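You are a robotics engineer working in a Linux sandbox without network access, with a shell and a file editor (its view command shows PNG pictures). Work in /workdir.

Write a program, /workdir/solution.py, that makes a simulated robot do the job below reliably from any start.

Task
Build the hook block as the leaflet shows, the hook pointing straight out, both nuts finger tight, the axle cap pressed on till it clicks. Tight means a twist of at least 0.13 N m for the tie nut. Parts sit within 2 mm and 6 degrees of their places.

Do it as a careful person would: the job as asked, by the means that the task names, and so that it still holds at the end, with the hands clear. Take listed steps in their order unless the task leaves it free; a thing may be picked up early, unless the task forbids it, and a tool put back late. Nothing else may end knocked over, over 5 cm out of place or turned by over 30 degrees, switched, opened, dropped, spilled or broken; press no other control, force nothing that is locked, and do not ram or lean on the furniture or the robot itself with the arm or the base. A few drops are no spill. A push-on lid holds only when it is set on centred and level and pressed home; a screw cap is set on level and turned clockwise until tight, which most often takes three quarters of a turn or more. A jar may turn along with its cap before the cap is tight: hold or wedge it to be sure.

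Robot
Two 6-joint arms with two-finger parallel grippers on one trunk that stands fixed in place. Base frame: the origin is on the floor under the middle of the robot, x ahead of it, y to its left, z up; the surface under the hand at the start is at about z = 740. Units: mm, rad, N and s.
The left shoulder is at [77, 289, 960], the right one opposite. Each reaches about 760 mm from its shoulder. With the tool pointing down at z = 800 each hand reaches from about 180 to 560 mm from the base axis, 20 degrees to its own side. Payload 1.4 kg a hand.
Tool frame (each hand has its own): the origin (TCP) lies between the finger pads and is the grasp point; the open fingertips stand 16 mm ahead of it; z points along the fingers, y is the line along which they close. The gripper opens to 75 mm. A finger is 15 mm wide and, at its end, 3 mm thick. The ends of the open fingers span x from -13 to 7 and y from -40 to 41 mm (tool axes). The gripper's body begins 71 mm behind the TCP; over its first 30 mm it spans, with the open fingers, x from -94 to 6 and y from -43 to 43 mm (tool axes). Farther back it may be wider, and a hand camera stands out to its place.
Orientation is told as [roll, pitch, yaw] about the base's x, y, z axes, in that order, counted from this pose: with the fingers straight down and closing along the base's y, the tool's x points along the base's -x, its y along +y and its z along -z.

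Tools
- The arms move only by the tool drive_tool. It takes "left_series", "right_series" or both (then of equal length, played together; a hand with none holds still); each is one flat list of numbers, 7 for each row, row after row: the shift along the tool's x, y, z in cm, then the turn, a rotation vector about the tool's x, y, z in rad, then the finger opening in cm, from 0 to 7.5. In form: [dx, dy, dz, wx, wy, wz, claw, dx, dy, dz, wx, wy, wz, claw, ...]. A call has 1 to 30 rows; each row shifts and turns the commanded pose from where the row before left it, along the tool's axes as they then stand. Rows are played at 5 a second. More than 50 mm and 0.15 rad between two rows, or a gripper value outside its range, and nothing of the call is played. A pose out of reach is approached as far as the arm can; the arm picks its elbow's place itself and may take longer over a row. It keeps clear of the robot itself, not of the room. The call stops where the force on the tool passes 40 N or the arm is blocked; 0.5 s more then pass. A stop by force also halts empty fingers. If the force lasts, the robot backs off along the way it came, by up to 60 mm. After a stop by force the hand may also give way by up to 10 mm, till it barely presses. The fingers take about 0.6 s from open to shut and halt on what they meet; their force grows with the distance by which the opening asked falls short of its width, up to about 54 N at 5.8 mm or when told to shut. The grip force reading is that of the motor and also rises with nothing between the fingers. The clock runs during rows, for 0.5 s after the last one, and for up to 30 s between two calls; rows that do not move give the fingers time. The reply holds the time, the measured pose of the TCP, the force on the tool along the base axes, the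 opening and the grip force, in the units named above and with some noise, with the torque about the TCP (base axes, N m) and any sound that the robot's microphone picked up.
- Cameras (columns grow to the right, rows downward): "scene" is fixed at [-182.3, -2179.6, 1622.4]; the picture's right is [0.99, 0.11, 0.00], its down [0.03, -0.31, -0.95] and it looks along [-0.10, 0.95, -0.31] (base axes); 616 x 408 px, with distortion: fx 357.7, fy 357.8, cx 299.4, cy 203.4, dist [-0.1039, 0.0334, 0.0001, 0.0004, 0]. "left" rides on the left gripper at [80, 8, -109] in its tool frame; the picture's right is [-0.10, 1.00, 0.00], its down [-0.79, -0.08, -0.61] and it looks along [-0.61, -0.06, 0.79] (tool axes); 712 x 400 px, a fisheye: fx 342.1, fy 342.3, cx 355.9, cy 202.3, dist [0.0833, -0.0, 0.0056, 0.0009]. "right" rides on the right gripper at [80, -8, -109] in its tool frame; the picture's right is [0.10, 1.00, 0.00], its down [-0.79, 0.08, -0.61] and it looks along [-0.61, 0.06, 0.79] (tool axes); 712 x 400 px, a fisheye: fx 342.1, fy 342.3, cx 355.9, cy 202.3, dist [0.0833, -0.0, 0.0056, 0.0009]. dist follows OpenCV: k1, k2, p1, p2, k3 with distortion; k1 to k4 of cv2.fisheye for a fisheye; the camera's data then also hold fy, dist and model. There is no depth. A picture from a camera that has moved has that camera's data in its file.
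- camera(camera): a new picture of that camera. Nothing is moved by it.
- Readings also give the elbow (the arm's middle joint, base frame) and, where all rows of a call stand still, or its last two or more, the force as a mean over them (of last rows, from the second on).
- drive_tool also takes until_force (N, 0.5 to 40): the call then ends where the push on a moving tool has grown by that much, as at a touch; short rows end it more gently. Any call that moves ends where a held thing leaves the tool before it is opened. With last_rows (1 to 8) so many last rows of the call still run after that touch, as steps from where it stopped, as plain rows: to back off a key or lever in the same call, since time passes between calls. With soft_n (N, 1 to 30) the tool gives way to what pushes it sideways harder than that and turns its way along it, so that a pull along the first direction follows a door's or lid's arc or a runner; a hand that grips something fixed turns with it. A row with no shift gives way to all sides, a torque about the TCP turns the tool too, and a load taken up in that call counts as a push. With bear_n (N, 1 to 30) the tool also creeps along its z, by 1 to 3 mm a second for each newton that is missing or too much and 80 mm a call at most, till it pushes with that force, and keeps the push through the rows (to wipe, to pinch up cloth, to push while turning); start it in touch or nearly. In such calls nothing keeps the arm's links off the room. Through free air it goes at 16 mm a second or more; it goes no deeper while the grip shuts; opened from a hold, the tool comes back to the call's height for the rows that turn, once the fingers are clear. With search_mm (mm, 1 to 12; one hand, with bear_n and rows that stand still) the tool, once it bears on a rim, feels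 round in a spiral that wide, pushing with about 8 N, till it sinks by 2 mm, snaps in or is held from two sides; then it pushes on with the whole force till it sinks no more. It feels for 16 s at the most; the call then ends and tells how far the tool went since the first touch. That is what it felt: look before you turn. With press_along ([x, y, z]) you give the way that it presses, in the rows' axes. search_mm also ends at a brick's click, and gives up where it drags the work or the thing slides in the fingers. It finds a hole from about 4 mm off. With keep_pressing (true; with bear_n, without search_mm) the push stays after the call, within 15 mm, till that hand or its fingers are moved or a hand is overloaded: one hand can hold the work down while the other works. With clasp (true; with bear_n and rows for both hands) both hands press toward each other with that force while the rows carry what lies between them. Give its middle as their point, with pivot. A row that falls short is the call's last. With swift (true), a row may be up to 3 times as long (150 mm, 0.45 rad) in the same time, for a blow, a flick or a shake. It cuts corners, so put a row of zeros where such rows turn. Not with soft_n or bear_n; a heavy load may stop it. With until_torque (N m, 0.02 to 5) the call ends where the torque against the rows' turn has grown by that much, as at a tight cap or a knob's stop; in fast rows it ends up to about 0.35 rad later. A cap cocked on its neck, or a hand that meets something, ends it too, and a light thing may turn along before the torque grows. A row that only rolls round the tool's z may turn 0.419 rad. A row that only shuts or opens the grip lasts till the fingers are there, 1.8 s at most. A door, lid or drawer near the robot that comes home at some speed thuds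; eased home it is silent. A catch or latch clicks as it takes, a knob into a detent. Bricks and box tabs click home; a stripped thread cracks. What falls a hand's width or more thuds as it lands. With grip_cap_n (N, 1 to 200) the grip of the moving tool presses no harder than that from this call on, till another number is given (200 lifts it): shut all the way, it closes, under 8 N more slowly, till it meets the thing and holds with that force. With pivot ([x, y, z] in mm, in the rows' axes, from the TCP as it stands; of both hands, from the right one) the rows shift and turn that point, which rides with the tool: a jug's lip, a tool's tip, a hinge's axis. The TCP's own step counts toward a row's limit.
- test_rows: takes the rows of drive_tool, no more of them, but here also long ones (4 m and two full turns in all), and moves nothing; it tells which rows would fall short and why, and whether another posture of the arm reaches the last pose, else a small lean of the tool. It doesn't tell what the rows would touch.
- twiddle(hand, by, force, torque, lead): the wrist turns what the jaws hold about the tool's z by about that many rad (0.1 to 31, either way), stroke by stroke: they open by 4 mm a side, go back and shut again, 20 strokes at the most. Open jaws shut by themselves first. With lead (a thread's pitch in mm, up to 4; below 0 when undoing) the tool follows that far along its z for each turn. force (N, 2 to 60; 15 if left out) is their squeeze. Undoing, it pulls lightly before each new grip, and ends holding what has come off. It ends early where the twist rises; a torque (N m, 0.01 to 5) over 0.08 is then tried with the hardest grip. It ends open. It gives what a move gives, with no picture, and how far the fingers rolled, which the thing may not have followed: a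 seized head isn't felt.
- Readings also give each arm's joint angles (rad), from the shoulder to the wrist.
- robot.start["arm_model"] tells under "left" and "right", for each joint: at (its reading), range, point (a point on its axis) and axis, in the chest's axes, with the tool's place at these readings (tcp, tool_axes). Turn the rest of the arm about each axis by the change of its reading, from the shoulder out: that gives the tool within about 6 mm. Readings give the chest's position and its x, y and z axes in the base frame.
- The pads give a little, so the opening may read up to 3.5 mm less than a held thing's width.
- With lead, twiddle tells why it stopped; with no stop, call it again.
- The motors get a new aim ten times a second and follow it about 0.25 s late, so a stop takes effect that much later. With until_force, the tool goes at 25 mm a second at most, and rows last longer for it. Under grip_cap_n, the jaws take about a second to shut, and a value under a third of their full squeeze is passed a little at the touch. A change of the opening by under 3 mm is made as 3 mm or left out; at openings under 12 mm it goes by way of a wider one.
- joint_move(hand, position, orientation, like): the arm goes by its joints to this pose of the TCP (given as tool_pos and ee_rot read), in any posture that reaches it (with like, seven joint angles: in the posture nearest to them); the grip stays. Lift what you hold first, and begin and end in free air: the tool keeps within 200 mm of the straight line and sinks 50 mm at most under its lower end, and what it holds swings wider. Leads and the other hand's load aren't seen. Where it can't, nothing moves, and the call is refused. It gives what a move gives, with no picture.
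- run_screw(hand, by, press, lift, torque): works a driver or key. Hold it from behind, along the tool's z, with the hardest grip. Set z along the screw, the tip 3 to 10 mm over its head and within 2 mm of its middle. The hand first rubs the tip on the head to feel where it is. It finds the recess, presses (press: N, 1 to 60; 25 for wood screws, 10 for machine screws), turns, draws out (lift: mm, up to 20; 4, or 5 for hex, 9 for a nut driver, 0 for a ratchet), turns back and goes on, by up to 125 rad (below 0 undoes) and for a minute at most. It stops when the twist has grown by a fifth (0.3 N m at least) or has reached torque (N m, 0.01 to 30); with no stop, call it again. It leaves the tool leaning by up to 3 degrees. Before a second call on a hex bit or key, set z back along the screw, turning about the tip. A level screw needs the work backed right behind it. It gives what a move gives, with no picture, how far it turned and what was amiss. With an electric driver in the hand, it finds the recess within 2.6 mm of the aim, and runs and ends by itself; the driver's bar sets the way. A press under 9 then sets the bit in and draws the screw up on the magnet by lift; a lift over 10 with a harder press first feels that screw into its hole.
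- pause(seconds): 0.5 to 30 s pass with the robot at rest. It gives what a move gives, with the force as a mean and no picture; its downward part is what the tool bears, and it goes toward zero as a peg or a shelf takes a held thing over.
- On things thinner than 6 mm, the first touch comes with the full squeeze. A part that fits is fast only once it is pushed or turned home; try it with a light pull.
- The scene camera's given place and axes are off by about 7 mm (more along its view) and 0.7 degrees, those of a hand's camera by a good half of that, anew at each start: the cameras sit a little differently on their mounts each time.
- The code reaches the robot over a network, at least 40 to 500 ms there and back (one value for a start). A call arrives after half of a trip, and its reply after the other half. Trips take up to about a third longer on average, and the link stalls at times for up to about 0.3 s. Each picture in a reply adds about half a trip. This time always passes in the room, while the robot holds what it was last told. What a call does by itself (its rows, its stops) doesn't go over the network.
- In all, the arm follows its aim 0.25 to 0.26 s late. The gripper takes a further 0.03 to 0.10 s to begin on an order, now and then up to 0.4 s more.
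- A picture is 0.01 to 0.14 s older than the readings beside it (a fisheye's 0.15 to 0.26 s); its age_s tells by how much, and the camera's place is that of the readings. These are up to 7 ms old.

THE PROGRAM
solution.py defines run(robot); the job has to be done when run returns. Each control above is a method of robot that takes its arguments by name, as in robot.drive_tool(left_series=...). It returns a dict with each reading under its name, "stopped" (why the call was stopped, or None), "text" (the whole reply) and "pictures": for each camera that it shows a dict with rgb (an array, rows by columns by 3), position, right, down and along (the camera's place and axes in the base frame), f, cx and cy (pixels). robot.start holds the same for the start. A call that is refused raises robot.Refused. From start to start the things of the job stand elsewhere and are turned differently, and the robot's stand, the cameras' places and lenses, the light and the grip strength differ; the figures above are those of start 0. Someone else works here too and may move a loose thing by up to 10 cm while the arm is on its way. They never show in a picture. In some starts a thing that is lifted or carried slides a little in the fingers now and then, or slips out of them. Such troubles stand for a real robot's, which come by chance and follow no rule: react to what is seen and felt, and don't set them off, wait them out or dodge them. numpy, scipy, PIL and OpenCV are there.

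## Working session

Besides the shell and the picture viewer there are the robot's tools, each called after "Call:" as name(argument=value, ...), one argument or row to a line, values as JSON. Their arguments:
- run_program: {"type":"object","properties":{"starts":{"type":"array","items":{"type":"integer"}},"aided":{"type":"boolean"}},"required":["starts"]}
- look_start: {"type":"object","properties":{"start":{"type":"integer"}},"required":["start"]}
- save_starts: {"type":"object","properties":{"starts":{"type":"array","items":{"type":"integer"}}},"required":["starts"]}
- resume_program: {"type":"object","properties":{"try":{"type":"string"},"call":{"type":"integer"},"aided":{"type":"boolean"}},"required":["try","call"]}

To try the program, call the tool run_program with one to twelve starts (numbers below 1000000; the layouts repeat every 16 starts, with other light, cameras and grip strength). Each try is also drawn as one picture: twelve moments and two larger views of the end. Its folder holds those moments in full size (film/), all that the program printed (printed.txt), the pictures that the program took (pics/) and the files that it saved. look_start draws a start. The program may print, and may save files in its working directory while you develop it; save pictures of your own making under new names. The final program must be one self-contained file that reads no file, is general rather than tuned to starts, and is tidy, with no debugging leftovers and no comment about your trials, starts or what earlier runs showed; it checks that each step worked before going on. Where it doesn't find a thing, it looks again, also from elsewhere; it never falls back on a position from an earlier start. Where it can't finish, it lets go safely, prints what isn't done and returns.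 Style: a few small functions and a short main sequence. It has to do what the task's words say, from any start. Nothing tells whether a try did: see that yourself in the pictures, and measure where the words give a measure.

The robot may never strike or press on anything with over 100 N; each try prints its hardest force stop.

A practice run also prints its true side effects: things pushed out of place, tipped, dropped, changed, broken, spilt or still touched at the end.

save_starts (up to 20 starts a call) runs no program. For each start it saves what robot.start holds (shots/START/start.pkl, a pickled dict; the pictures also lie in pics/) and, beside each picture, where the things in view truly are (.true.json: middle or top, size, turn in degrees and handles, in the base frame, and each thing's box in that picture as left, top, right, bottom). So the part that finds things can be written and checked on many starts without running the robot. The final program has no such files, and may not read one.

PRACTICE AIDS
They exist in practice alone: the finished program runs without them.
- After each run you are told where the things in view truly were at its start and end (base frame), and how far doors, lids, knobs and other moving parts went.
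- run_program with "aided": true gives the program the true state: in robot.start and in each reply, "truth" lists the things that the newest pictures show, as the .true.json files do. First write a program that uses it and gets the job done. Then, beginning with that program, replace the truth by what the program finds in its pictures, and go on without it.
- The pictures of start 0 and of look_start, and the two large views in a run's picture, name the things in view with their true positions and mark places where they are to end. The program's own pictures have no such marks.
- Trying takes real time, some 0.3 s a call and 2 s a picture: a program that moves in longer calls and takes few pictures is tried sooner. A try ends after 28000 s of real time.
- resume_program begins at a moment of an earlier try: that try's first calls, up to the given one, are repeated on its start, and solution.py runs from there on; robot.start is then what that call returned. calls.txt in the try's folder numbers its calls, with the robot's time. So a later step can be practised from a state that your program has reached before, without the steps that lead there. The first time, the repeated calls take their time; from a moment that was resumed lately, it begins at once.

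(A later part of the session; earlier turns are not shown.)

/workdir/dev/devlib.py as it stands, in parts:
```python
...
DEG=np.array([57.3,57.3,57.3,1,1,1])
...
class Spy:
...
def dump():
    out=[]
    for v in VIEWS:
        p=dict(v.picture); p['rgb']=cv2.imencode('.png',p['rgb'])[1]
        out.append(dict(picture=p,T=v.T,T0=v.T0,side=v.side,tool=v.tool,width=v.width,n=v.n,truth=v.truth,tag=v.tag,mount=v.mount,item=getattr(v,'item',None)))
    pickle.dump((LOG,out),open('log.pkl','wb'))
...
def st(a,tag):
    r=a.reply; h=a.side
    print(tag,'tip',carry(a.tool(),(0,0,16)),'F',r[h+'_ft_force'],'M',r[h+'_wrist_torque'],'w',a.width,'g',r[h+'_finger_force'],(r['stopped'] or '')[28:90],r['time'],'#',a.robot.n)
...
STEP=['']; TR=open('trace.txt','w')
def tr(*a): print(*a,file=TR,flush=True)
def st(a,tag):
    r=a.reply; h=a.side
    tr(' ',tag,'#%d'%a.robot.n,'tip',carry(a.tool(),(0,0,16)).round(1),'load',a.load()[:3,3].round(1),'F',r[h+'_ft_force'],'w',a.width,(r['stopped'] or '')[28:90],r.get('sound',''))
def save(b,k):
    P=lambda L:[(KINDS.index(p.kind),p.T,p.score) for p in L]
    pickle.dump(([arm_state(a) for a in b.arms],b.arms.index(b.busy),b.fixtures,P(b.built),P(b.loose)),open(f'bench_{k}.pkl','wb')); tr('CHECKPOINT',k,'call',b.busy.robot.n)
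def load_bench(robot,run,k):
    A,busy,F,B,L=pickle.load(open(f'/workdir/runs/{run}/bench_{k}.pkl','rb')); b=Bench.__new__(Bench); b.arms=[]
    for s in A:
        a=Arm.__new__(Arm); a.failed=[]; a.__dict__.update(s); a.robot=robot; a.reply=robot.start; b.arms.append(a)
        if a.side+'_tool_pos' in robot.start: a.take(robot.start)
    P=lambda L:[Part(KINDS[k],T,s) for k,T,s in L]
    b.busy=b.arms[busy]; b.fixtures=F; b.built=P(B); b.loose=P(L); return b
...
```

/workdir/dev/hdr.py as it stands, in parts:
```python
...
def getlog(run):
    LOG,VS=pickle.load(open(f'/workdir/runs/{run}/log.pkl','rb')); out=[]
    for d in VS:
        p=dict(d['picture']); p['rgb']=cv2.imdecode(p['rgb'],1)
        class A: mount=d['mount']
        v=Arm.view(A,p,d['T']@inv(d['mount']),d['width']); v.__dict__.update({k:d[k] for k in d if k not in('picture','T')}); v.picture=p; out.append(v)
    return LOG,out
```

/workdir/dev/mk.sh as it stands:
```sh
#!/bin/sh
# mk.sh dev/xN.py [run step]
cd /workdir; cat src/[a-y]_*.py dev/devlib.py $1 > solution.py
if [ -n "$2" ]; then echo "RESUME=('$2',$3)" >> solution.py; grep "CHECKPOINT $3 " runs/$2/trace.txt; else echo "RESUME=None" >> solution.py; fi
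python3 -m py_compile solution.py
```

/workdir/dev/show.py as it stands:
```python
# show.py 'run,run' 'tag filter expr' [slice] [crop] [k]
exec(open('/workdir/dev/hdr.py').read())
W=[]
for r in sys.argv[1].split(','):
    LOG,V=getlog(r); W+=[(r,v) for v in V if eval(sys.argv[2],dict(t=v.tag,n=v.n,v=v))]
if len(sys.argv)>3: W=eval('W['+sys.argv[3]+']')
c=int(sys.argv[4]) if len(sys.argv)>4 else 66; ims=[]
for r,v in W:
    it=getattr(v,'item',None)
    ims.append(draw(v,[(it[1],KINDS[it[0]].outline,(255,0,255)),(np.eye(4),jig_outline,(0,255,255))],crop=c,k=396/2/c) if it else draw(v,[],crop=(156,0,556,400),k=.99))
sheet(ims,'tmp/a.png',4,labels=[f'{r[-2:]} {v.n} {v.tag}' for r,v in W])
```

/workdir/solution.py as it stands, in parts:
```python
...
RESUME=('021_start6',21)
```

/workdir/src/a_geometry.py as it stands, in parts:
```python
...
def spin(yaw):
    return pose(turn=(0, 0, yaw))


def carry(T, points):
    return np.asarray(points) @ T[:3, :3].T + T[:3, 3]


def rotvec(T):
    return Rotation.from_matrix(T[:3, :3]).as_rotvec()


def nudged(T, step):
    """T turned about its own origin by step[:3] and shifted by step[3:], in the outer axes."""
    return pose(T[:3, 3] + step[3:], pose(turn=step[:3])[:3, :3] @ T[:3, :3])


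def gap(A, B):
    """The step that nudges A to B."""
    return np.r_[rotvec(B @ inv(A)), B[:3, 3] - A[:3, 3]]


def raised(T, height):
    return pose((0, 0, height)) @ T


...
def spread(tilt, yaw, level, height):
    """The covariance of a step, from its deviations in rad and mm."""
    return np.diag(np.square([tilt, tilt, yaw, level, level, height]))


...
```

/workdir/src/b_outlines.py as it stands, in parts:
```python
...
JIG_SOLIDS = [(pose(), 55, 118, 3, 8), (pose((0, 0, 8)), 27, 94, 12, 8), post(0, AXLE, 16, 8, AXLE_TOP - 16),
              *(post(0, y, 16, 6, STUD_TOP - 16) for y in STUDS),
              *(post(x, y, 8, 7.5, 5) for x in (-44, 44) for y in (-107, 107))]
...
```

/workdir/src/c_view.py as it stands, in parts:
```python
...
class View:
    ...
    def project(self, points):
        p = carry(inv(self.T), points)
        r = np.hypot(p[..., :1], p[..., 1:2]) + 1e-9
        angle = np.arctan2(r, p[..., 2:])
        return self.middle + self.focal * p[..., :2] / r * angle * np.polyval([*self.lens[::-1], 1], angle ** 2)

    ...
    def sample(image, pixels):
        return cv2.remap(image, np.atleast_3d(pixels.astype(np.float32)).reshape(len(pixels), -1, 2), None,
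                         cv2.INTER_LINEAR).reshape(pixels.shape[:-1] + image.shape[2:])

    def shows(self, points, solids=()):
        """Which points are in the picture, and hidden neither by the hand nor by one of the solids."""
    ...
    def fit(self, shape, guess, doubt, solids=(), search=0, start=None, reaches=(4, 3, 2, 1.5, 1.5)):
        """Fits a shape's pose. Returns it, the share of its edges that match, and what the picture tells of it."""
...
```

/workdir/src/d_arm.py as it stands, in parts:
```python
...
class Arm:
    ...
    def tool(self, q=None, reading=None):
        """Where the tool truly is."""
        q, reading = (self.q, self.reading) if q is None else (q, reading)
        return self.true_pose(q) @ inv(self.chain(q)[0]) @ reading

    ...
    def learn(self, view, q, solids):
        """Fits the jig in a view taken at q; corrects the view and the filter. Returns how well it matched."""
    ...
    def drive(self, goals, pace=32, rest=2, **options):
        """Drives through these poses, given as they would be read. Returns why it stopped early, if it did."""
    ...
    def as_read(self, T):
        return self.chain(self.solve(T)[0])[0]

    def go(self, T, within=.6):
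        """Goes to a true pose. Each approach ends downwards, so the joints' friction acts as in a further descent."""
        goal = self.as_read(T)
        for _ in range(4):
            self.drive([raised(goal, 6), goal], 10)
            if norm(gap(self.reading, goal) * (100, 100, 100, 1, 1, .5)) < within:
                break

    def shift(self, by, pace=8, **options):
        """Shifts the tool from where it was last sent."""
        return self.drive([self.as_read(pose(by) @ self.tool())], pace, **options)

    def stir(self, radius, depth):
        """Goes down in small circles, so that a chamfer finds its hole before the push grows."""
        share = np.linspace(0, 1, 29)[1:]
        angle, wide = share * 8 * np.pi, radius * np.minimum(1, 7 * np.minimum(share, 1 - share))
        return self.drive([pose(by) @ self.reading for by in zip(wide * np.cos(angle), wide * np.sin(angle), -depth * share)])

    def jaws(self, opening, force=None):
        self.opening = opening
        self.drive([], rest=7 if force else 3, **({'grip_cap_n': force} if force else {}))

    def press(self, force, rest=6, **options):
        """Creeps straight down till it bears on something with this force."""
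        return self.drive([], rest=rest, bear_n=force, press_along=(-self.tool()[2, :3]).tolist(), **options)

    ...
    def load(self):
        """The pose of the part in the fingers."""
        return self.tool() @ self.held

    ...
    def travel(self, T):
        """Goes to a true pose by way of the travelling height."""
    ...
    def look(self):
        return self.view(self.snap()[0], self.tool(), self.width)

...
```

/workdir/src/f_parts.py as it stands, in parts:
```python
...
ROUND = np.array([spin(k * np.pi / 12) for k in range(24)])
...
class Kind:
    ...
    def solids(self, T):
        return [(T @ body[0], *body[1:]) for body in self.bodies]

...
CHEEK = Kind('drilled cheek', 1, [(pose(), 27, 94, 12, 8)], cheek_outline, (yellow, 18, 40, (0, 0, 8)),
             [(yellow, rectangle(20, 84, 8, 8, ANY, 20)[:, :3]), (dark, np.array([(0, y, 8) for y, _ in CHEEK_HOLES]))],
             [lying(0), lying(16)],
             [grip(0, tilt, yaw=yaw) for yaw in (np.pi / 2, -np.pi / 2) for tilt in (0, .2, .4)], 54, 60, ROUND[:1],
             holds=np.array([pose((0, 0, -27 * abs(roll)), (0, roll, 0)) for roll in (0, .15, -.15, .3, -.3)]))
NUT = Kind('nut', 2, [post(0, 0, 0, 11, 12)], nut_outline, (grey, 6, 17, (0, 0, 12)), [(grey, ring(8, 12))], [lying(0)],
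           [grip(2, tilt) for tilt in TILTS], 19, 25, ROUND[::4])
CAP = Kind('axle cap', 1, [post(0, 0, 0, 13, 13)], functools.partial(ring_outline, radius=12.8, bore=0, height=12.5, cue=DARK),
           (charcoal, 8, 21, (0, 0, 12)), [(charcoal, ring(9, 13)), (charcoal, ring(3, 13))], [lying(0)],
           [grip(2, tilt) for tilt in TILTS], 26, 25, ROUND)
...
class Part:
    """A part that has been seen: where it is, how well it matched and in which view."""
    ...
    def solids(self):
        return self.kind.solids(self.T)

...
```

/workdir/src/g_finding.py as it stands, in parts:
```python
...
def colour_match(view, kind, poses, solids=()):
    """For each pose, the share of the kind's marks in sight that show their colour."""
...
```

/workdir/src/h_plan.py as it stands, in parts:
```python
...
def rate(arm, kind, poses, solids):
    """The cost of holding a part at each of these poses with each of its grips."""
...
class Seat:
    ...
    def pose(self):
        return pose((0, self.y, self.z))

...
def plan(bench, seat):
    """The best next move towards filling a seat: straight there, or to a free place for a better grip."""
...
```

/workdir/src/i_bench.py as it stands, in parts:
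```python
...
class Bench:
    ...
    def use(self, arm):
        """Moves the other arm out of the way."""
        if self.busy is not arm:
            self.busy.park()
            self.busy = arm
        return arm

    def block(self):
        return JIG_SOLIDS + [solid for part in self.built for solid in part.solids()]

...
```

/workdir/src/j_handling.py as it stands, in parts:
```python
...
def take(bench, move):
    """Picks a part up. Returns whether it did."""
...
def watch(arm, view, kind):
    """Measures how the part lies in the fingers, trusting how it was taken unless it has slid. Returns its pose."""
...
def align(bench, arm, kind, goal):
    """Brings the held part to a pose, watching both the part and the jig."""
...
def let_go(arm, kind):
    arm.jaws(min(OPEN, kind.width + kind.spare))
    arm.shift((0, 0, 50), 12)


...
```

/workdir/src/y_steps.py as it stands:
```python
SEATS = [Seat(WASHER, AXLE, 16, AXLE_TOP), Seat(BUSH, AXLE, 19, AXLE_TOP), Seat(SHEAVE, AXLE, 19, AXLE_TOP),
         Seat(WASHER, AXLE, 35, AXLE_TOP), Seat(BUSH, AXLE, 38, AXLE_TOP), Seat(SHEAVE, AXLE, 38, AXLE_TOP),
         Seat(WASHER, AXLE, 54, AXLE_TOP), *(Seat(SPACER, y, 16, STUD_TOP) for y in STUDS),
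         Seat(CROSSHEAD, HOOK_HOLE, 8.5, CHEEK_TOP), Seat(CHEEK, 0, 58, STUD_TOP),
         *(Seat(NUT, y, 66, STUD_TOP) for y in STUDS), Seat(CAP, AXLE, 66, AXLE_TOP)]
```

Call:
resume_program(
  try="021_start6",
  call=426,
  aided=true,
)

```text
start 6: the program ran to its end; ended at 769 s after 22 calls; force stops 0; side effects: hb base is still touched; hb nut0 is still touched; picture: runs/022_start6/film.png
truly, at the start (base frame, mm): sheave washer middle [354.0, 355.0, 741.0], turned -52.0 degrees; rope sheave middle [219.0, 190.0, 748.0], turned 85.0 degrees; sheave washer middle [445.0, 22.0, 741.0], turned -22.0 degrees; sheave bush middle [554.0, 96.0, 748.0], turned 113.0 degrees; rope sheave middle [332.0, 253.0, 748.0], turned -88.0 degrees; sheave washer middle [293.0, 100.0, 741.0], turned -78.0 degrees; spacer tube middle [308.0, 176.0, 761.0], turned -110.0 degrees; spacer tube middle [321.0, -257.0, 761.0], turned -145.0 degrees; crosshead with hook middle [488.0, -104.0, 759.0], turned 130.0 degrees; drilled cheek middle [465.0, -381.0, 760.0], turned -105.0 degrees; tie nut middle [467.0, -209.0, 746.0], turned 55.0 degrees; tie nut middle [269.0, -114.0, 746.0], turned 6.0 degrees; axle cap middle [221.0, -263.0, 746.0], turned 93.0 degrees; studded cheek middle [365.0, -79.0, 786.0], turned -90.0 degrees; long washer rest middle [450.0, 190.0, 748.0], turned -90.0 degrees; hook rest middle [350.0, -340.0, 748.0], turned -90.0 degrees
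truly, at the end (base frame, mm): rope sheave middle [358.0, -55.0, 790.0], turned 164.0 degrees; rope sheave middle [362.0, -55.0, 771.0], turned -28.0 degrees; spacer tube middle [359.0, -1.0, 781.0], turned -35.0 degrees; crosshead with hook middle [358.0, -188.0, 781.0], turned -91.0 degrees; drilled cheek middle [355.0, -79.0, 806.0], turned -90.0 degrees; tie nut middle [340.0, -103.0, 819.0], turned -91.0 degrees; tie nut middle [269.0, -114.0, 746.0], turned 6.0 degrees; axle cap middle [221.0, -263.0, 746.0], turned 93.0 degrees; studded cheek middle [358.0, -79.0, 790.0], turned -90.0 degrees; hook rest middle [350.0, -340.0, 748.0], turned -90.0 degrees; cheek rest middle [465.0, -381.0, 748.0], turned -105.0 degrees; long washer rest middle [450.0, 190.0, 748.0], turned -90.0 degrees; leaflet middle [686.0, -157.0, 873.0], turned -85.0 degrees
Traceback (most recent call last):
  File "solution.py", line 1273, in run
    T=watch(a,v,kind); z=T[2,3]
  File "solution.py", line 1240, in g
    r=f(*a,**k); after(r,*a,**k); return r
  File "solution.py", line 1105, in watch
    raise Trouble(f'the {kind.name} left the fingers')
<run_path>.Trouble: the nut left the fingers
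```

```bash
cd /workdir; grep -v -E "jaws36|watch" runs/022_start6/trace.txt | cut -c1-170 | sed 's/load.*F/F/' | head -70
```

```text
[0.44 0.47 1.85 0.82 1.55 1.48] [[-2.48  2.92]
 [-1.44  1.96]
 [ 0.13  2.95]
 [-1.44  1.44]
 [ 0.13  3.01]
 [-1.96  1.96]]
  turn #428 tip [ -7.4 -27.1  77.1] F [7.7, 4.0, -3.2] w 19.1  
   M [-0.13, 0.14, -0.01] q6 2.07 g 22.9 [([361.0, -109.0, 824.0], -122.0, 3)]
  back #431 tip [-12.9 -31.5  72.6] F [0.9, -1.6, 0.1] w 36.2  
  jaws0 #432 tip [ -5.8 -27.5  72.8] F [5.1, 1.8, 0.6] w 18.6  
  press3 #433 tip [ -6.1 -27.3  71.8] F [6.0, 2.0, 5.9] w 18.6  
  turn #435 tip [-12.1 -26.1  74.3] F [11.6, 3.7, -1.0] w 18.6  
   M [0.01, -0.11, 0.07] q6 2.09 g 26.0 [([356.0, -109.0, 825.0], -122.0, 7)]
  back #438 tip [-14.4 -30.8  70.1] F [5.0, 0.2, 0.6] w 36.0  
  jaws0 #439 tip [ -7.  -26.6  69.5] F [7.0, 2.1, 0.0] w 18.6  
  turn #441 tip [-28.3 -26.6  78.5] F [7.3, 3.9, 0.8] w 18.6  
   M [0.02, -0.18, 0.04] q6 2.08 g 25.9 [([340.0, -109.0, 832.0], -121.0, 3)]
  back #444 tip [-14.6 -35.6  75.2] F [1.6, -1.4, 0.5] w 36.0  
  jaws0 #445 tip [-10.  -31.9  74.4] F [2.2, 0.7, -1.6] w 23.2  
  turn #447 tip [-23.8 -26.1  79.1] F [11.9, 5.2, -10.8] w 23.5  
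   M [-0.01, -0.33, 0.08] q6 2.08 g 29.7 [([340.0, -103.0, 819.0], -91.0, 95)]
cpu 1.557838851
```

```bash
cd /workdir
cat > src/k_fastening.py <<'E'
# ---------------------------------------------------------------- nuts and cap

def plan_stroke(bench, nut):
    """The arm, the first tool pose and the angle of the easiest stroke that turns a nut clockwise."""
    options = []
    for arm in bench.arms:
        costs = rate(arm, NUT, nut.T @ ROUND[::2], bench.solids(nut))
        for steps in 2, 4:
            worst = np.max([np.roll(costs, k, 0) for k in range(steps + 1)], axis=0)[::2]
            flat, grip = np.unravel_index(worst.argmin(), worst.shape)
            cost = worst.min() - steps / 2 + (arm is not bench.busy)
            options.append((cost, arm, NUT.alike[flat] @ NUT.grips[grip], steps * np.pi / 6))
    return min(options, key=lambda option: option[0])


def arc(arm, centre, tool, angle, drop=0.):
    """The poses, as they would be read, of a tool that turns clockwise about an upright axis."""
    return arm.as_read(np.array([pose(centre - (0, 0, drop * share)) @ spin(-angle * share) @ pose(-centre) @ tool
                                 for share in np.linspace(0, 1, 9)]))


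E
cat > dev/x9.py <<'E'
def run(robot):
    robot=Spy(robot)
    try:
        b=load_bench(robot,*RESUME); robot.n=int(open(f'/workdir/runs/{RESUME[0]}/trace.txt').read().split(f'CHECKPOINT {RESUME[1]} call ')[1].split()[0])
        seat=SEATS[11]; STEP[0]='nut'; kind=NUT; a=b.busy
        nut=Part(NUT,pose((0,seat.y,76))@spin(rotvec(a.load())[2])); let_go(a,NUT)
        tq=lambda:tr('   M',a.reply[a.side+'_wrist_torque'],'q6 %.2f'%a.q[5],'g',a.reply[a.side+'_finger_force'])
        tt=lambda:[(t['centre'],t['yaw'],t['tilt']) for t in robot.truth if 'nut' in t['name'] and t['centre'][2]>790]
        cost,a,reach,sweep=plan_stroke(b,nut); tr(cost,a.side,sweep); b.use(a); a.opening=36
        a.travel(raised(nut.T@reach,20)); c=seat.pose()[:3,3]; stops=0
        for k in range(24):
            a.go(nut.T@reach,1); v=a.look(); a.learn(v,a.q,b.block()+nut.solids())
            T,e,_=v.fit(NUT.outline,nut.T,spread(.02,.15,.7,1),search=4); v.item=(6,T)
            d=gap(nut.T,T); nut.T=nudged(nut.T,d*(0,0,1,0,0,1)); tr(k,'seen %.2f'%e,nut.T[2,3].round(1),(d*DEG).round(1),a.last,tt())
            if norm(gap(a.tool(),nut.T@reach)*(20,20,20,1,1,1))>1.5: a.go(nut.T@reach,1)
            a.jaws(0,30); st(a,'shut')
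            if k==0: a.press(3)
            P=arc(a,c,a.tool(),sweep,.6); t0=a.tool()
            stop=a.drive([pose(a.reading[:3,3]-P[0][:3,3])@p for p in P[1:]],28,until_torque=.3); st(a,'turn'); tq()
            ang=-rotvec(a.tool()@inv(t0))[2]; tr('   turned %.2f'%ang,stop or '')
            a.jaws(36)
            if stop: nut.T=nut.T@spin(-((ang+np.pi/6)%(np.pi/3)-np.pi/6)); stops+=1
            a.drive(arc(a,c,nut.T@reach,ang)[-2::-1])
            if nut.T[2,3]<68.5 and not stop: save(b,22)
            if stops>1: break
        a.shift((0,0,50)); a.look(); tr(tt()); save(b,23)
    except Exception: traceback.print_exc()
    tr('cpu',time.process_time()); dump()
E
sh dev/mk.sh dev/x9.py 021_start6 21
```

```text
CHECKPOINT 21 call 426
```

Call:
resume_program(
  try="021_start6",
  call=426,
  aided=true,
)

```text
start 6: the program ran to its end; ended at 1109 s after 151 calls; force stops 0; side effects: none; picture: runs/023_start6/film.png
truly, at the start (base frame, mm): sheave washer middle [354.0, 355.0, 741.0], turned -52.0 degrees; rope sheave middle [219.0, 190.0, 748.0], turned 85.0 degrees; sheave washer middle [445.0, 22.0, 741.0], turned -22.0 degrees; sheave bush middle [554.0, 96.0, 748.0], turned 113.0 degrees; rope sheave middle [332.0, 253.0, 748.0], turned -88.0 degrees; sheave washer middle [293.0, 100.0, 741.0], turned -78.0 degrees; spacer tube middle [308.0, 176.0, 761.0], turned -110.0 degrees; spacer tube middle [321.0, -257.0, 761.0], turned -145.0 degrees; crosshead with hook middle [488.0, -104.0, 759.0], turned 130.0 degrees; drilled cheek middle [465.0, -381.0, 760.0], turned -105.0 degrees; tie nut middle [467.0, -209.0, 746.0], turned 55.0 degrees; tie nut middle [269.0, -114.0, 746.0], turned 6.0 degrees; axle cap middle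 [221.0, -263.0, 746.0], turned 93.0 degrees; studded cheek middle [365.0, -79.0, 786.0], turned -90.0 degrees; long washer rest middle [450.0, 190.0, 748.0], turned -90.0 degrees; hook rest middle [350.0, -340.0, 748.0], turned -90.0 degrees
truly, at the end (base frame, mm): rope sheave middle [364.0, -55.0, 786.0], turned 164.0 degrees; rope sheave middle [365.0, -55.0, 767.0], turned -28.0 degrees; spacer tube middle [365.0, -1.0, 777.0], turned -34.0 degrees; crosshead with hook middle [364.0, -188.0, 777.0], turned -90.0 degrees; drilled cheek middle [365.0, -79.0, 802.0], turned -90.0 degrees; tie nut middle [365.0, -109.0, 812.0], turned -108.0 degrees; tie nut middle [269.0, -114.0, 746.0], turned 6.0 degrees; axle cap middle [221.0, -263.0, 746.0], turned 93.0 degrees; studded cheek middle [365.0, -79.0, 786.0], turned -90.0 degrees; hook rest middle [350.0, -340.0, 748.0], turned -90.0 degrees; cheek rest middle [465.0, -381.0, 748.0], turned -105.0 degrees; leaflet middle [686.0, -157.0, 873.0], turned -85.0 degrees; long washer rest middle [450.0, 190.0, 748.0], turned -90.0 degrees
```

```bash
cd /workdir; grep -v -E "jaws" runs/023_start6/trace.txt | cut -c1-170 | sed 's/load.*F/F/' | awk 'NR<28 || /seen/ || /stop|torque/' | head -70; tail -18 runs/023_start6/trace.txt | cut -c1-200| sed 's/load.*F/F/'
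```

```text
  shift[ 0  0 50] #428 tip [ -2.4 -27.9 125. ] F [0.3, 0.2, -1.9] w 32.5  
-0.8158729435321814 right 2.0943951023931953
0 seen 0.73 75.8 [ 0.3 -0.1 -0.5 -0.  -0.2 -0.2] jig 0.78 [ 0.4 -0.6  0.1] [([365.0, -109.0, 822.0], -91.0, 0)]
  shut #432 tip [ -0.8 -32.4  77.9] F [2.1, 1.6, 1.6] w 18.6  
  press3 #433 tip [ -0.9 -32.5  77.2] F [2.8, 0.8, 7.2] w 18.6  
  turn #434 tip [ -1.7 -27.3  76. ] F [3.5, 1.0, 6.7] w 18.6  
   M [-0.19, 0.09, 0.09] q6 1.47 g 27.9
   turned 2.08 
1 seen 0.70 75.3 [ 0.3 -0.2  1.2 -0.1 -0.3 -0.5] jig 0.79 [ 0.1 -0.1 -0.1] [([365.0, -109.0, 822.0], 151.0, 0)]
  shut #439 tip [ -0.4 -31.2  78.5] F [0.7, 0.2, 2.5] w 18.6  
  turn #440 tip [ -0.8 -29.1  77.5] F [3.4, 0.9, 2.6] w 18.6  
   M [-0.04, 0.01, 0.03] q6 1.48 g 26.9
   turned 2.09 
2 seen 0.66 74.6 [ 0.3 -0.1 -0.1 -0.1 -0.5 -0.6] jig 0.80 [-0.3  0.7 -0. ] [([365.0, -109.0, 821.0], 30.0, 0)]
  shut #447 tip [ -0.7 -30.7  77. ] F [3.7, 1.4, 0.6] w 18.6  
  turn #448 tip [ -0.5 -29.9  76.9] F [3.3, 1.3, 0.9] w 18.6  
   M [0.04, -0.15, -0.06] q6 1.46 g 27.3
   turned 2.09 
3 seen 0.73 74.2 [ 0.2 -0.2  0.1 -0.2 -0.3 -0.5] jig 0.80 [ 0.4 -0.3  0.2] [([365.0, -109.0, 821.0], -89.0, 0)]
  shut #455 tip [ -0.6 -30.5  76.3] F [-3.1, -2.2, 0.2] w 18.6  
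  turn #456 tip [ -0.7 -29.2  75.5] F [-1.4, -0.4, -0.5] w 18.6  
   M [0.0, 0.03, 0.04] q6 1.46 g 27.8
   turned 2.09 
4 seen 0.71 73.6 [ 0.2 -0.2  0.3 -0.2 -0.3 -0.6] jig 0.78 [ 0.  -0.2 -0. ] [([365.0, -109.0, 820.0], 151.0, 0)]
  shut #461 tip [ -0.4 -31.4  77. ] F [-2.1, -0.5, 0.6] w 18.6  
  turn #462 tip [ -0.3 -29.7  76.4] F [3.7, 2.0, 1.5] w 18.6  
   M [-0.15, 0.09, 0.04] q6 1.46 g 26.7
5 seen 0.73 73.1 [ 0.2 -0.2  0.6 -0.1 -0.3 -0.5] jig 0.78 [ 0.1  0.1 -0.1] [([365.0, -109.0, 820.0], 32.0, 0)]
6 seen 0.74 72.3 [ 0.2 -0.2  0.7 -0.3 -0.4 -0.8] jig 0.78 [-0.2  0.1  0.1] [([365.0, -109.0, 819.0], -88.0, 0)]
7 seen 0.71 72.0 [ 0.3 -0.1 -0.2 -0.1 -0.3 -0.4] jig 0.74 [ 0.2 -0.2  0.1] [([365.0, -109.0, 818.0], 153.0, 0)]
8 seen 0.71 71.5 [ 0.2 -0.1  0.9 -0.1 -0.2 -0.5] jig 0.76 [-0.  -0.1  0.1] [([365.0, -109.0, 818.0], 33.0, 0)]
9 seen 0.68 70.9 [ 0.3 -0.2 -0.3 -0.1 -0.3 -0.6] jig 0.76 [-0.   0.2 -0. ] [([365.0, -109.0, 817.0], -87.0, 0)]
10 seen 0.65 70.4 [ 0.3 -0.1  0.9 -0.  -0.4 -0.4] jig 0.76 [-0.   0.1 -0. ] [([365.0, -109.0, 817.0], 154.0, 0)]
11 seen 0.57 70.0 [ 0.2 -0.1 -0.8 -0.1 -0.3 -0.5] jig 0.77 [ 0.2 -0.3  0.1] [([365.0, -109.0, 816.0], 34.0, 0)]
12 seen 0.55 69.4 [ 0.4 -0.1  0.9  0.1 -0.5 -0.6] jig 0.76 [-0.2  0.9  0.1] [([365.0, -109.0, 815.0], -86.0, 0)]
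13 seen 0.48 68.8 [ 0.3 -0.1  0.5 -0.  -0.4 -0.6] jig 0.78 [-0.   0.1  0. ] [([365.0, -109.0, 815.0], 155.0, 0)]
14 seen 0.51 68.3 [ 0.3 -0.1 -1.4 -0.2 -0.3 -0.5] jig 0.73 [ 0.3 -0.8  0. ] [([365.0, -109.0, 814.0], 34.0, 0)]
15 seen 0.49 67.6 [ 0.2 -0.1  0.6 -0.1 -0.5 -0.7] jig 0.78 [-0.2  0.2 -0. ] [([365.0, -109.0, 814.0], -85.0, 0)]
16 seen 0.50 67.0 [ 0.3 -0.2 -0.4 -0.1 -0.4 -0.5] jig 0.73 [ 0.2 -0.4 -0. ] [([365.0, -109.0, 813.0], 153.0, 0)]
17 seen 0.48 66.3 [ 0.3 -0.1  0.5 -0.1 -0.4 -0.7] jig 0.73 [-0.  -0.1 -0.2] [([365.0, -109.0, 813.0], 34.0, 0)]
18 seen 0.50 65.8 [ 0.4 -0.1  0.2 -0.  -0.5 -0.6] jig 0.78 [ 0.2 -0.1 -0.1] [([365.0, -109.0, 812.0], -85.0, 0)]
  turn #566 tip [ -0.4 -32.3  67. ] F [-0.1, 0.5, 0.0] w 18.6 ): the torque grew by the amount asked; the commanded pose is  
   turned 0.34 stopped in row 5 (right hand): the torque grew by the amount asked; the commanded pose is now the measured one
19 seen 0.48 65.6 [ 0.4 -0.3  0.9 -0.2 -0.3 -0.2] jig 0.72 [ 0.2 -0.1  0. ] [([365.0, -109.0, 812.0], -105.0, 0)]
  turn #573 tip [ -0.4 -31.1  67.5] F [0.6, 1.6, -0.2] w 18.6 ): the torque grew by the amount asked; the commanded pose is  
   turned 0.04 stopped in row 3 (right hand): the torque grew by the amount asked; the commanded pose is now the measured one
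18 seen 0.50 65.8 [ 0.4 -0.1  0.2 -0.  -0.5 -0.6] jig 0.78 [ 0.2 -0.1 -0.1] [([365.0, -109.0, 812.0], -85.0, 0)]
  jaws0 #565 tip [ -0.5 -31.7  67.2] F [0.3, 0.1, 0.2] w 18.6  
  shut #565 tip [ -0.5 -31.7  67.2] F [0.3, 0.1, 0.2] w 18.6  
  turn #566 tip [ -0.4 -32.3  67. ] F [-0.1, 0.5, 0.0] w 18.6 ): the torque grew by the amount asked; the commanded pose is  
   M [-0.13, -0.08, -0.02] q6 -0.19 g 27.2
   turned 0.34 stopped in row 5 (right hand): the torque grew by the amount asked; the commanded pose is now the measured one
  jaws36 #567 tip [ -0.7 -32.4  66.9] F [0.6, 1.3, -0.3] w 35.7  
19 seen 0.48 65.6 [ 0.4 -0.3  0.9 -0.2 -0.3 -0.2] jig 0.72 [ 0.2 -0.1  0. ] [([365.0, -109.0, 812.0], -105.0, 0)]
  jaws0 #572 tip [ -1.  -30.4  67.5] F [-3.5, -2.6, -0.6] w 18.6  
  shut #572 tip [ -1.  -30.4  67.5] F [-3.5, -2.6, -0.6] w 18.6  
  turn #573 tip [ -0.4 -31.1  67.5] F [0.6, 1.6, -0.2] w 18.6 ): the torque grew by the amount asked; the commanded pose is  
   M [-0.02, -0.02, -0.07] q6 -0.16 g 27.2
   turned 0.04 stopped in row 3 (right hand): the torque grew by the amount asked; the commanded pose is now the measured one
  jaws36 #574 tip [ -0.7 -31.6  67.2] F [0.3, -0.9, -0.5] w 35.7  
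  shift[ 0  0 50] #576 tip [ -1.5 -30.9 116.8] F [0.1, 0.5, -1.7] w 35.7  
[([365.0, -109.0, 812.0], -108.0, 0)]
CHECKPOINT 23 call 577
cpu 4.02255287
```

```bash
cd /workdir; ls runs | tail -4; grep CHECK runs/023_start6/trace.txt
cat > dev/x10.py <<'E'
def run(robot):
    robot=Spy(robot)
    try:
        b=load_bench(robot,*RESUME); robot.n=int(open(f'/workdir/runs/{RESUME[0]}/trace.txt').read().split(f'CHECKPOINT {RESUME[1]} call ')[1].split()[0])
        seat=SEATS[11]; STEP[0]='nut'; a=b.busy
        nut=Part(NUT,pose((0,seat.y,66))@spin(np.radians(-108+90)))
        tt=lambda:[(t['centre'],t['yaw'],t['tilt']) for t in robot.truth if ('nut' in t['name'] or 'cap' in t['name']) and t['centre'][2]>790]
        cost,a,reach,sweep=plan_stroke(b,nut); c=seat.pose()[:3,3]
        a.go(nut.T@reach,1); v=a.look(); a.jaws(0,30); t0=a.tool()
        for k in range(10):
            P=arc(a,c,a.tool(),.03 if k<7 else -.05); a.drive([pose(a.reading[:3,3]-P[0][:3,3])@P[-1]],rest=4); r=a.reply
            tr('ang %.3f'%-rotvec(a.tool()@inv(t0))[2],r[a.side+'_wrist_torque'],r[a.side+'_mean force'],a.width,r.get('sound'),r['stopped'])
            if r[a.side+'_wrist_torque'][2]>.6: break
        a.jaws(36); a.shift((0,0,50)); a.look(); tr(tt())
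        b.built.append(nut)
        seat=SEATS[13]; STEP[0]='cap'; kind=CAP
        m=plan(b,seat); a=m.arm; assert take(b,m)
        entry = raised(m.goal, seat.mouth - m.goal[2, 3])
        a.travel(raised(entry, 20) @ inv(a.held)); watch(a, a.look(), kind)
        a.go(raised(entry, 4) @ inv(a.held))
        align(b, a, kind, raised(entry, 3.5))
        save(b,24)
        a.stir(1.5,6); watch(a,a.look(),kind)
        for f in 3,8,14,20,28:
            a.press(f,10); watch(a,a.look(),kind); tr(tt(),[ (k,v) for k,v in a.reply.items() if not k.startswith(('left_','right_','chest','truth','text','pict'))])
        let_go(a,kind); a.look(); tr(tt())
    except Exception: traceback.print_exc()
    tr('cpu',time.process_time()); dump()
E
sh dev/mk.sh dev/x10.py 023_start6 23
```

```text
020_start6
021_start6
022_start6
023_start6
CHECKPOINT 22 call 539
CHECKPOINT 22 call 547
CHECKPOINT 22 call 554
CHECKPOINT 22 call 561
CHECKPOINT 23 call 577
CHECKPOINT 23 call 577
```

Call:
resume_program(
  try="023_start6",
  call=577,
  aided=true,
)

```text
start 6: the program ran to its end; ended at 1198 s after 53 calls; force stops 0; side effects: none; picture: runs/024_start6/film.png
truly, at the start (base frame, mm): sheave washer middle [354.0, 355.0, 741.0], turned -52.0 degrees; rope sheave middle [219.0, 190.0, 748.0], turned 85.0 degrees; sheave washer middle [445.0, 22.0, 741.0], turned -22.0 degrees; sheave bush middle [554.0, 96.0, 748.0], turned 113.0 degrees; rope sheave middle [332.0, 253.0, 748.0], turned -88.0 degrees; sheave washer middle [293.0, 100.0, 741.0], turned -78.0 degrees; spacer tube middle [308.0, 176.0, 761.0], turned -110.0 degrees; spacer tube middle [321.0, -257.0, 761.0], turned -145.0 degrees; crosshead with hook middle [488.0, -104.0, 759.0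], turned 130.0 degrees; drilled cheek middle [465.0, -381.0, 760.0], turned -105.0 degrees; tie nut middle [467.0, -209.0, 746.0], turned 55.0 degrees; tie nut middle [269.0, -114.0, 746.0], turned 6.0 degrees; axle cap middle [221.0, -263.0, 746.0], turned 93.0 degrees; studded cheek middle [365.0, -79.0, 786.0], turned -90.0 degrees; long washer rest middle [450.0, 190.0, 748.0], turned -90.0 degrees; hook rest middle [350.0, -340.0, 748.0], turned -90.0 degrees
truly, at the end (base frame, mm): rope sheave middle [364.0, -55.0, 786.0], turned 164.0 degrees; rope sheave middle [365.0, -55.0, 767.0], turned -28.0 degrees; spacer tube middle [365.0, -1.0, 777.0], turned -34.0 degrees; crosshead with hook middle [364.0, -188.0, 777.0], turned -90.0 degrees; drilled cheek middle [365.0, -79.0, 802.0], turned -90.0 degrees; tie nut middle [365.0, -109.0, 812.0], turned -108.0 degrees; tie nut middle [269.0, -114.0, 746.0], turned 6.0 degrees; axle cap middle [365.0, -55.0, 813.0], turned 18.0 degrees; studded cheek middle [365.0, -79.0, 786.0], turned -90.0 degrees; long washer rest middle [450.0, 190.0, 748.0], turned -90.0 degrees; hook rest middle [350.0, -340.0, 748.0], turned -90.0 degrees; leaflet middle [686.0, -157.0, 873.0], turned -85.0 degrees; cheek rest middle [465.0, -381.0, 748.0], turned -105.0 degrees
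```

```bash
cd /workdir; R=$(ls runs | tail -1); cut -c1-260 runs/$R/trace.txt; python3 dev/show.py $R '"cap" in t' -12: 70
```

```text
  jaws0 #582 tip [  0.4 -31.2  68.2] load [ -0.  -28.8  67.3] F [0.5, -0.7, 0.7] w 18.6  
ang 0.007 [0.09, -0.02, 0.17] [-3.25, -3.02, 1.82] 18.6 None None
ang 0.023 [0.08, 0.01, 0.38] [0.95, 1.25, 2.03] 18.6 None None
ang 0.044 [-0.02, 0.04, 0.36] [-2.41, -1.77, 0.89] 18.6 None None
ang 0.068 [-0.08, -0.09, 0.47] [-1.47, -0.24, 1.43] 18.8 None None
ang 0.096 [-0.09, -0.05, 0.47] [-3.14, -1.91, 0.86] 19.1 None None
ang 0.126 [-0.04, -0.01, 0.48] [-3.1, -2.12, 1.15] 19.1 None None
ang 0.163 [0.04, 0.09, 0.46] [-2.43, -1.86, 1.61] 19.4 None None
ang 0.154 [-0.07, -0.03, 0.1] [3.49, 2.81, 2.49] 19.4 None None
ang 0.107 [0.04, -0.02, 0.1] [-1.35, -1.88, 0.09] 19.1 None None
ang 0.058 [0.09, 0.09, 0.14] [-1.95, -1.98, 0.29] 18.6 None None
  jaws36 #593 tip [  0.1 -30.9  68.3] load [ -0.1 -28.5  67.4] F [0.7, -1.3, 1.7] w 35.7  
  shift[ 0  0 50] #594 tip [  0.1 -31.4 116.2] load [ -0.2 -29.  115.3] F [0.9, 0.3, -1.4] w 35.7  
[([365.0, -109.0, 812.0], -108.0, 0)]
 plan right 2.6 at [-144. -184.   -0.] tilts 0.25 0.25 goal [ 0. 24. 67.] seats
  locate True [-145.1 -185.     0.4] true-est [ 1.1  1.  -0.9] tilt 0/0
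  locate True [-145.3 -184.6    0.5] true-est [ 1.3  0.6 -1. ] tilt 0/0
  jaws0 #602 tip [-149.3 -186.1    4.1] load [-147.3 -185.7    2.6] F [0.4, 0.8, -0.5] w 24.9  
  shift[ 0  0 30] #603 tip [-150.7 -186.8   34. ] load [-146.6 -185.7   30.3] F [1.1, 0.8, -1.2] w 24.9  
  watch #605 jig 0.72 [ 0.2 -0.1  0. ] at [-0.5 24.4 95.5] lean [-0.2  0.3] held [-5.4 -0.  18.5] [-0.3 -0.   0. ] true-est [ 0.5 -0.5  1. ] tilt 0/0
  watch #610 jig 0.75 [ 0.4 -0.3  0.2] at [-0.8 23.8 79. ] lean [-0.6  0.1] held [-5.4 -0.  18.5] [-0.4 -0.   0. ] true-est [-0.1  0.2  0.5] tilt 0/1
  watch #615 jig 0.74 [-0.3  0.3  0.1] at [ 0.1 24.3 77. ] lean [-0.3  0.2] held [-5.5 -0.  18.5] [-0.5 -0.   0.1] true-est [-0.1 -0.3  0.5] tilt 1/0
CHECKPOINT 24 call 615
  stir1.5 #616 tip [-2.8 28.7 75.1] load [-0.4 24.6 71.2] F [-1.1, 0.5, 2.2] w 24.9  
  watch #617  at [-0.4 24.6 71.3] lean [-0.1  0.5] held [-5.5 -0.  18.5] [-0.5 -0.   0. ] true-est [ 0.4 -0.7  1.2] tilt 1/0
  press3 #618 tip [-3.2 29.3 70.7] load [-0.9 25.2 66.9] F [-2.8, -2.0, 6.0] w 24.9  
  watch #619  at [-0.9 25.2 66.9] lean [0.2 0.2] held [-5.5 -0.  18.5] [-0.5 -0.  -0. ] true-est [ 0.9 -1.2  0.6] tilt 1/0
[([365.0, -109.0, 812.0], -108.0, 0), ([365.0, -55.0, 814.0], 18.0, 1)] [('stopped', None), ('time', 1182.2), ("right joints allow a turn about the tool's z of", [0.524, -3.665])]
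  press8 #620 tip [-3.4 29.5 70.1] load [-1.1 25.4 66.3] F [1.7, -2.8, 9.9] w 24.9  
  watch #621  at [-1.2 25.4 66.4] lean [0.1 0.4] held [-5.5 -0.  18.4] [-0.5 -0.  -0.1] true-est [ 1.1 -1.4  1.1] tilt 1/0
[([365.0, -109.0, 812.0], -108.0, 0), ([365.0, -55.0, 814.0], 18.0, 1)] [('stopped', None), ('time', 1184.9), ("right joints allow a turn about the tool's z of", [0.524, -3.665])]
  press14 #622 tip [-4.  29.5 68.1] load [-1.7 25.4 64.3] F [1.1, -4.8, 16.2] w 24.9  
  watch #623  at [-1.3 23.9 70.7] lean [-13.1  21.7] held [-5.2 -0.4 11.8] [0. 0. 0.] true-est [ 2.8 -2.4 -3.5] tilt 0/26
[([365.0, -109.0, 812.0], -108.0, 0), ([365.0, -55.0, 813.0], 18.0, 0)] [('stopped', None), ('time', 1187.6), ("right joints allow a turn about the tool's z of", [0.524, -3.665]), ('heard', 'snap')]
  press20 #624 tip [-4.3 29.8 66.9] load [-1.6 24.2 69.4] F [2.8, -7.3, 21.0] w 24.9  
  watch #625  at [-1.4 23.8 69.5] lean [-12.6  20.9] held [-5.6 -0.5 11.6] [-0.4 -0.1 -0.3] true-est [ 2.9 -2.2 -2.4] tilt 0/25
[([365.0, -109.0, 812.0], -108.0, 0), ([365.0, -55.0, 813.0], 17.0, 0)] [('stopped', None), ('time', 1190.4), ("right joints allow a turn about the tool's z of", [0.524, -3.665])]
  press28 #626 tip [-7.  29.7 62. ] load [-4.2 23.8 64.6] F [2.5, -10.9, 28.0] w 25.2  
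  watch #627  at [-3.6 23.3 67.7] lean [-13.5  22.1] held [-5.3 -0.3  8.4] [0. 0. 0.] true-est [ 5.1 -1.8 -0.5] tilt 0/27
[([365.0, -109.0, 812.0], -108.0, 0), ([365.0, -55.0, 813.0], 18.0, 0)] [('stopped', None), ('time', 1193.1), ("right joints allow a turn about the tool's z of", [0.524, -3.665])]
  jaws40.0 #628 tip [-6.4 29.7 68.1] load [-3.  23.1 73.8] F [2.1, -1.3, 2.8] w 40.0  
  shift[ 0  0 50] #629 tip [-4.8 30.7 94.4] load [ -1.5  24.4 100.4] F [0.2, -0.2, -1.0] w 40.0  
[([365.0, -109.0, 812.0], -108.0, 0), ([365.0, -55.0, 813.0], 18.0, 0)]
cpu 3.602693469
```

View /workdir/tmp/a.png

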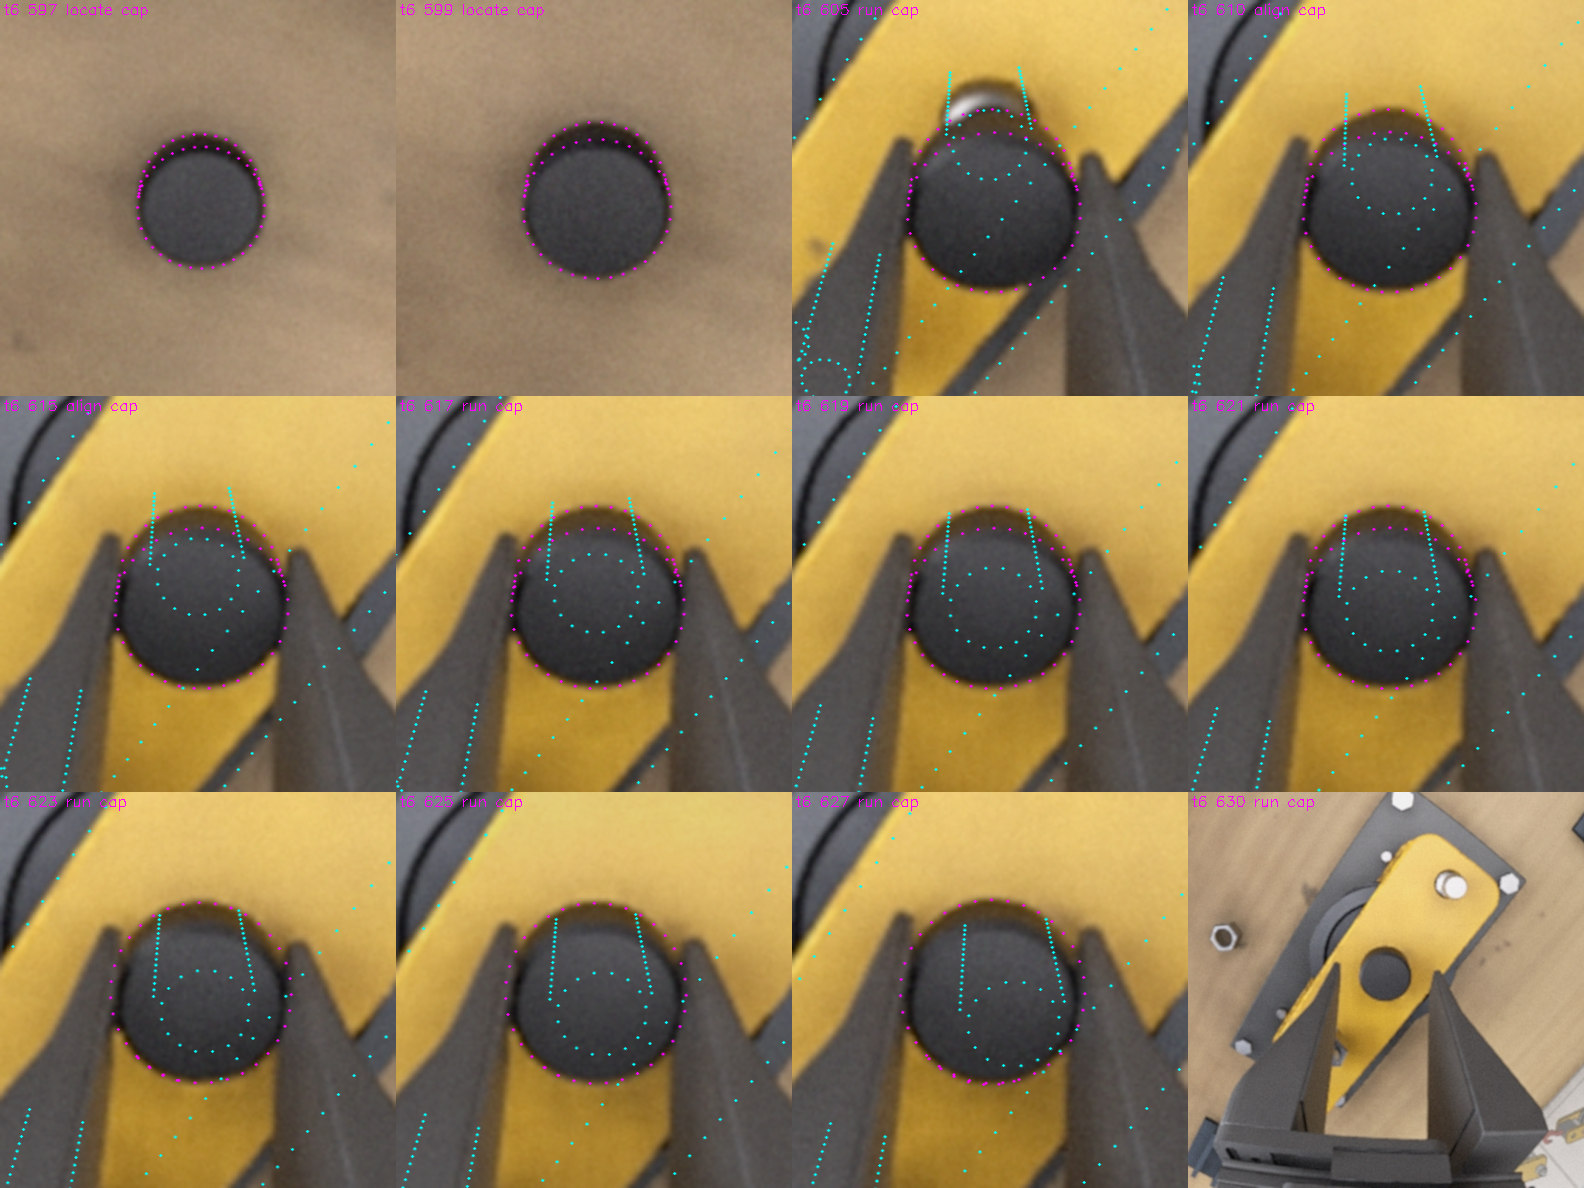

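```bash
cd /workdir
cat > dev/t.py <<'E'
exec(open('/workdir/dev/hdr.py').read())
LOG,V=getlog('020_start6'); v=V[-1]; block=JIG_SOLIDS+[s for seat in SEATS[:10] for s in seat.kind.solids(seat.pose())]
T=SEATS[10].pose(); print(v.fit(CHEEK.outline,T,spread(.04,.1,.6,2),block)[1],colour_match(v,CHEEK,T[None],block))
for c,p in CHEEK.marks:
    p=carry(T,p); print(v.shows(p,block)*1,c(*v.sample(v.tint,v.project(p)).T)*1)
print(v.wood)
E
python3 dev/t.py
```

```text
0.3114280157004647 [0.33]
[1 1 1 1 1 1 1 1 1 1 1 1 1 1 1 1 0 0 0 0] [0 0 1 1 1 0 0 0 1 0 0 0 1 1 0 0 0 0 0 0]
[0 0 0 0] [0 0 0 0]
[194. 163. 111.]
```

```bash
cd /workdir; cat > dev/t.py <<'E'
exec(open('/workdir/dev/hdr.py').read())
for r in '018_start6','020_start6','018_start12','018_start0':
    LOG,V=getlog(r)
    for side in 'left','right':
        W=np.array([v.wood for v in V if v.side==side])
        if len(W): print(r,side,len(W),'R',np.percentile(W[:,0],[0,25,50,75,100]),'G/R',np.percentile(W[:,1]/W[:,0],[0,25,50,75,100]),'B/R',np.percentile(W[:,2]/W[:,0],[0,25,50,75,100]))
E
python3 dev/t.py
```

```text
018_start6 left 83 R [154. 165. 175. 184. 208.] G/R [0.87 0.88 0.9  0.9  0.91] B/R [0.65 0.67 0.69 0.7  0.71]
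018_start6 right 43 R [158.5 181.  189.5 193.  222. ] G/R [0.81 0.83 0.84 0.85 0.85] B/R [0.59 0.61 0.63 0.64 0.65]
020_start6 right 15 R [159.  172.  186.  192.5 200. ] G/R [0.82 0.83 0.83 0.84 0.85] B/R [0.55 0.57 0.62 0.65 0.66]
018_start12 left 42 R [157. 170. 181. 185. 197.] G/R [0.82 0.83 0.84 0.85 0.85] B/R [0.61 0.62 0.63 0.64 0.64]
018_start12 right 62 R [137.   155.25 164.5  173.25 186.  ] G/R [0.8  0.81 0.82 0.83 0.84] B/R [0.59 0.6  0.61 0.61 0.63]
018_start0 left 50 R [119.   151.   157.   164.75 174.  ] G/R [0.77 0.78 0.78 0.79 0.8 ] B/R [0.5  0.52 0.52 0.52 0.55]
018_start0 right 47 R [133. 152. 163. 175. 189.] G/R [0.8  0.8  0.81 0.81 0.83] B/R [0.53 0.54 0.54 0.55 0.56]
```

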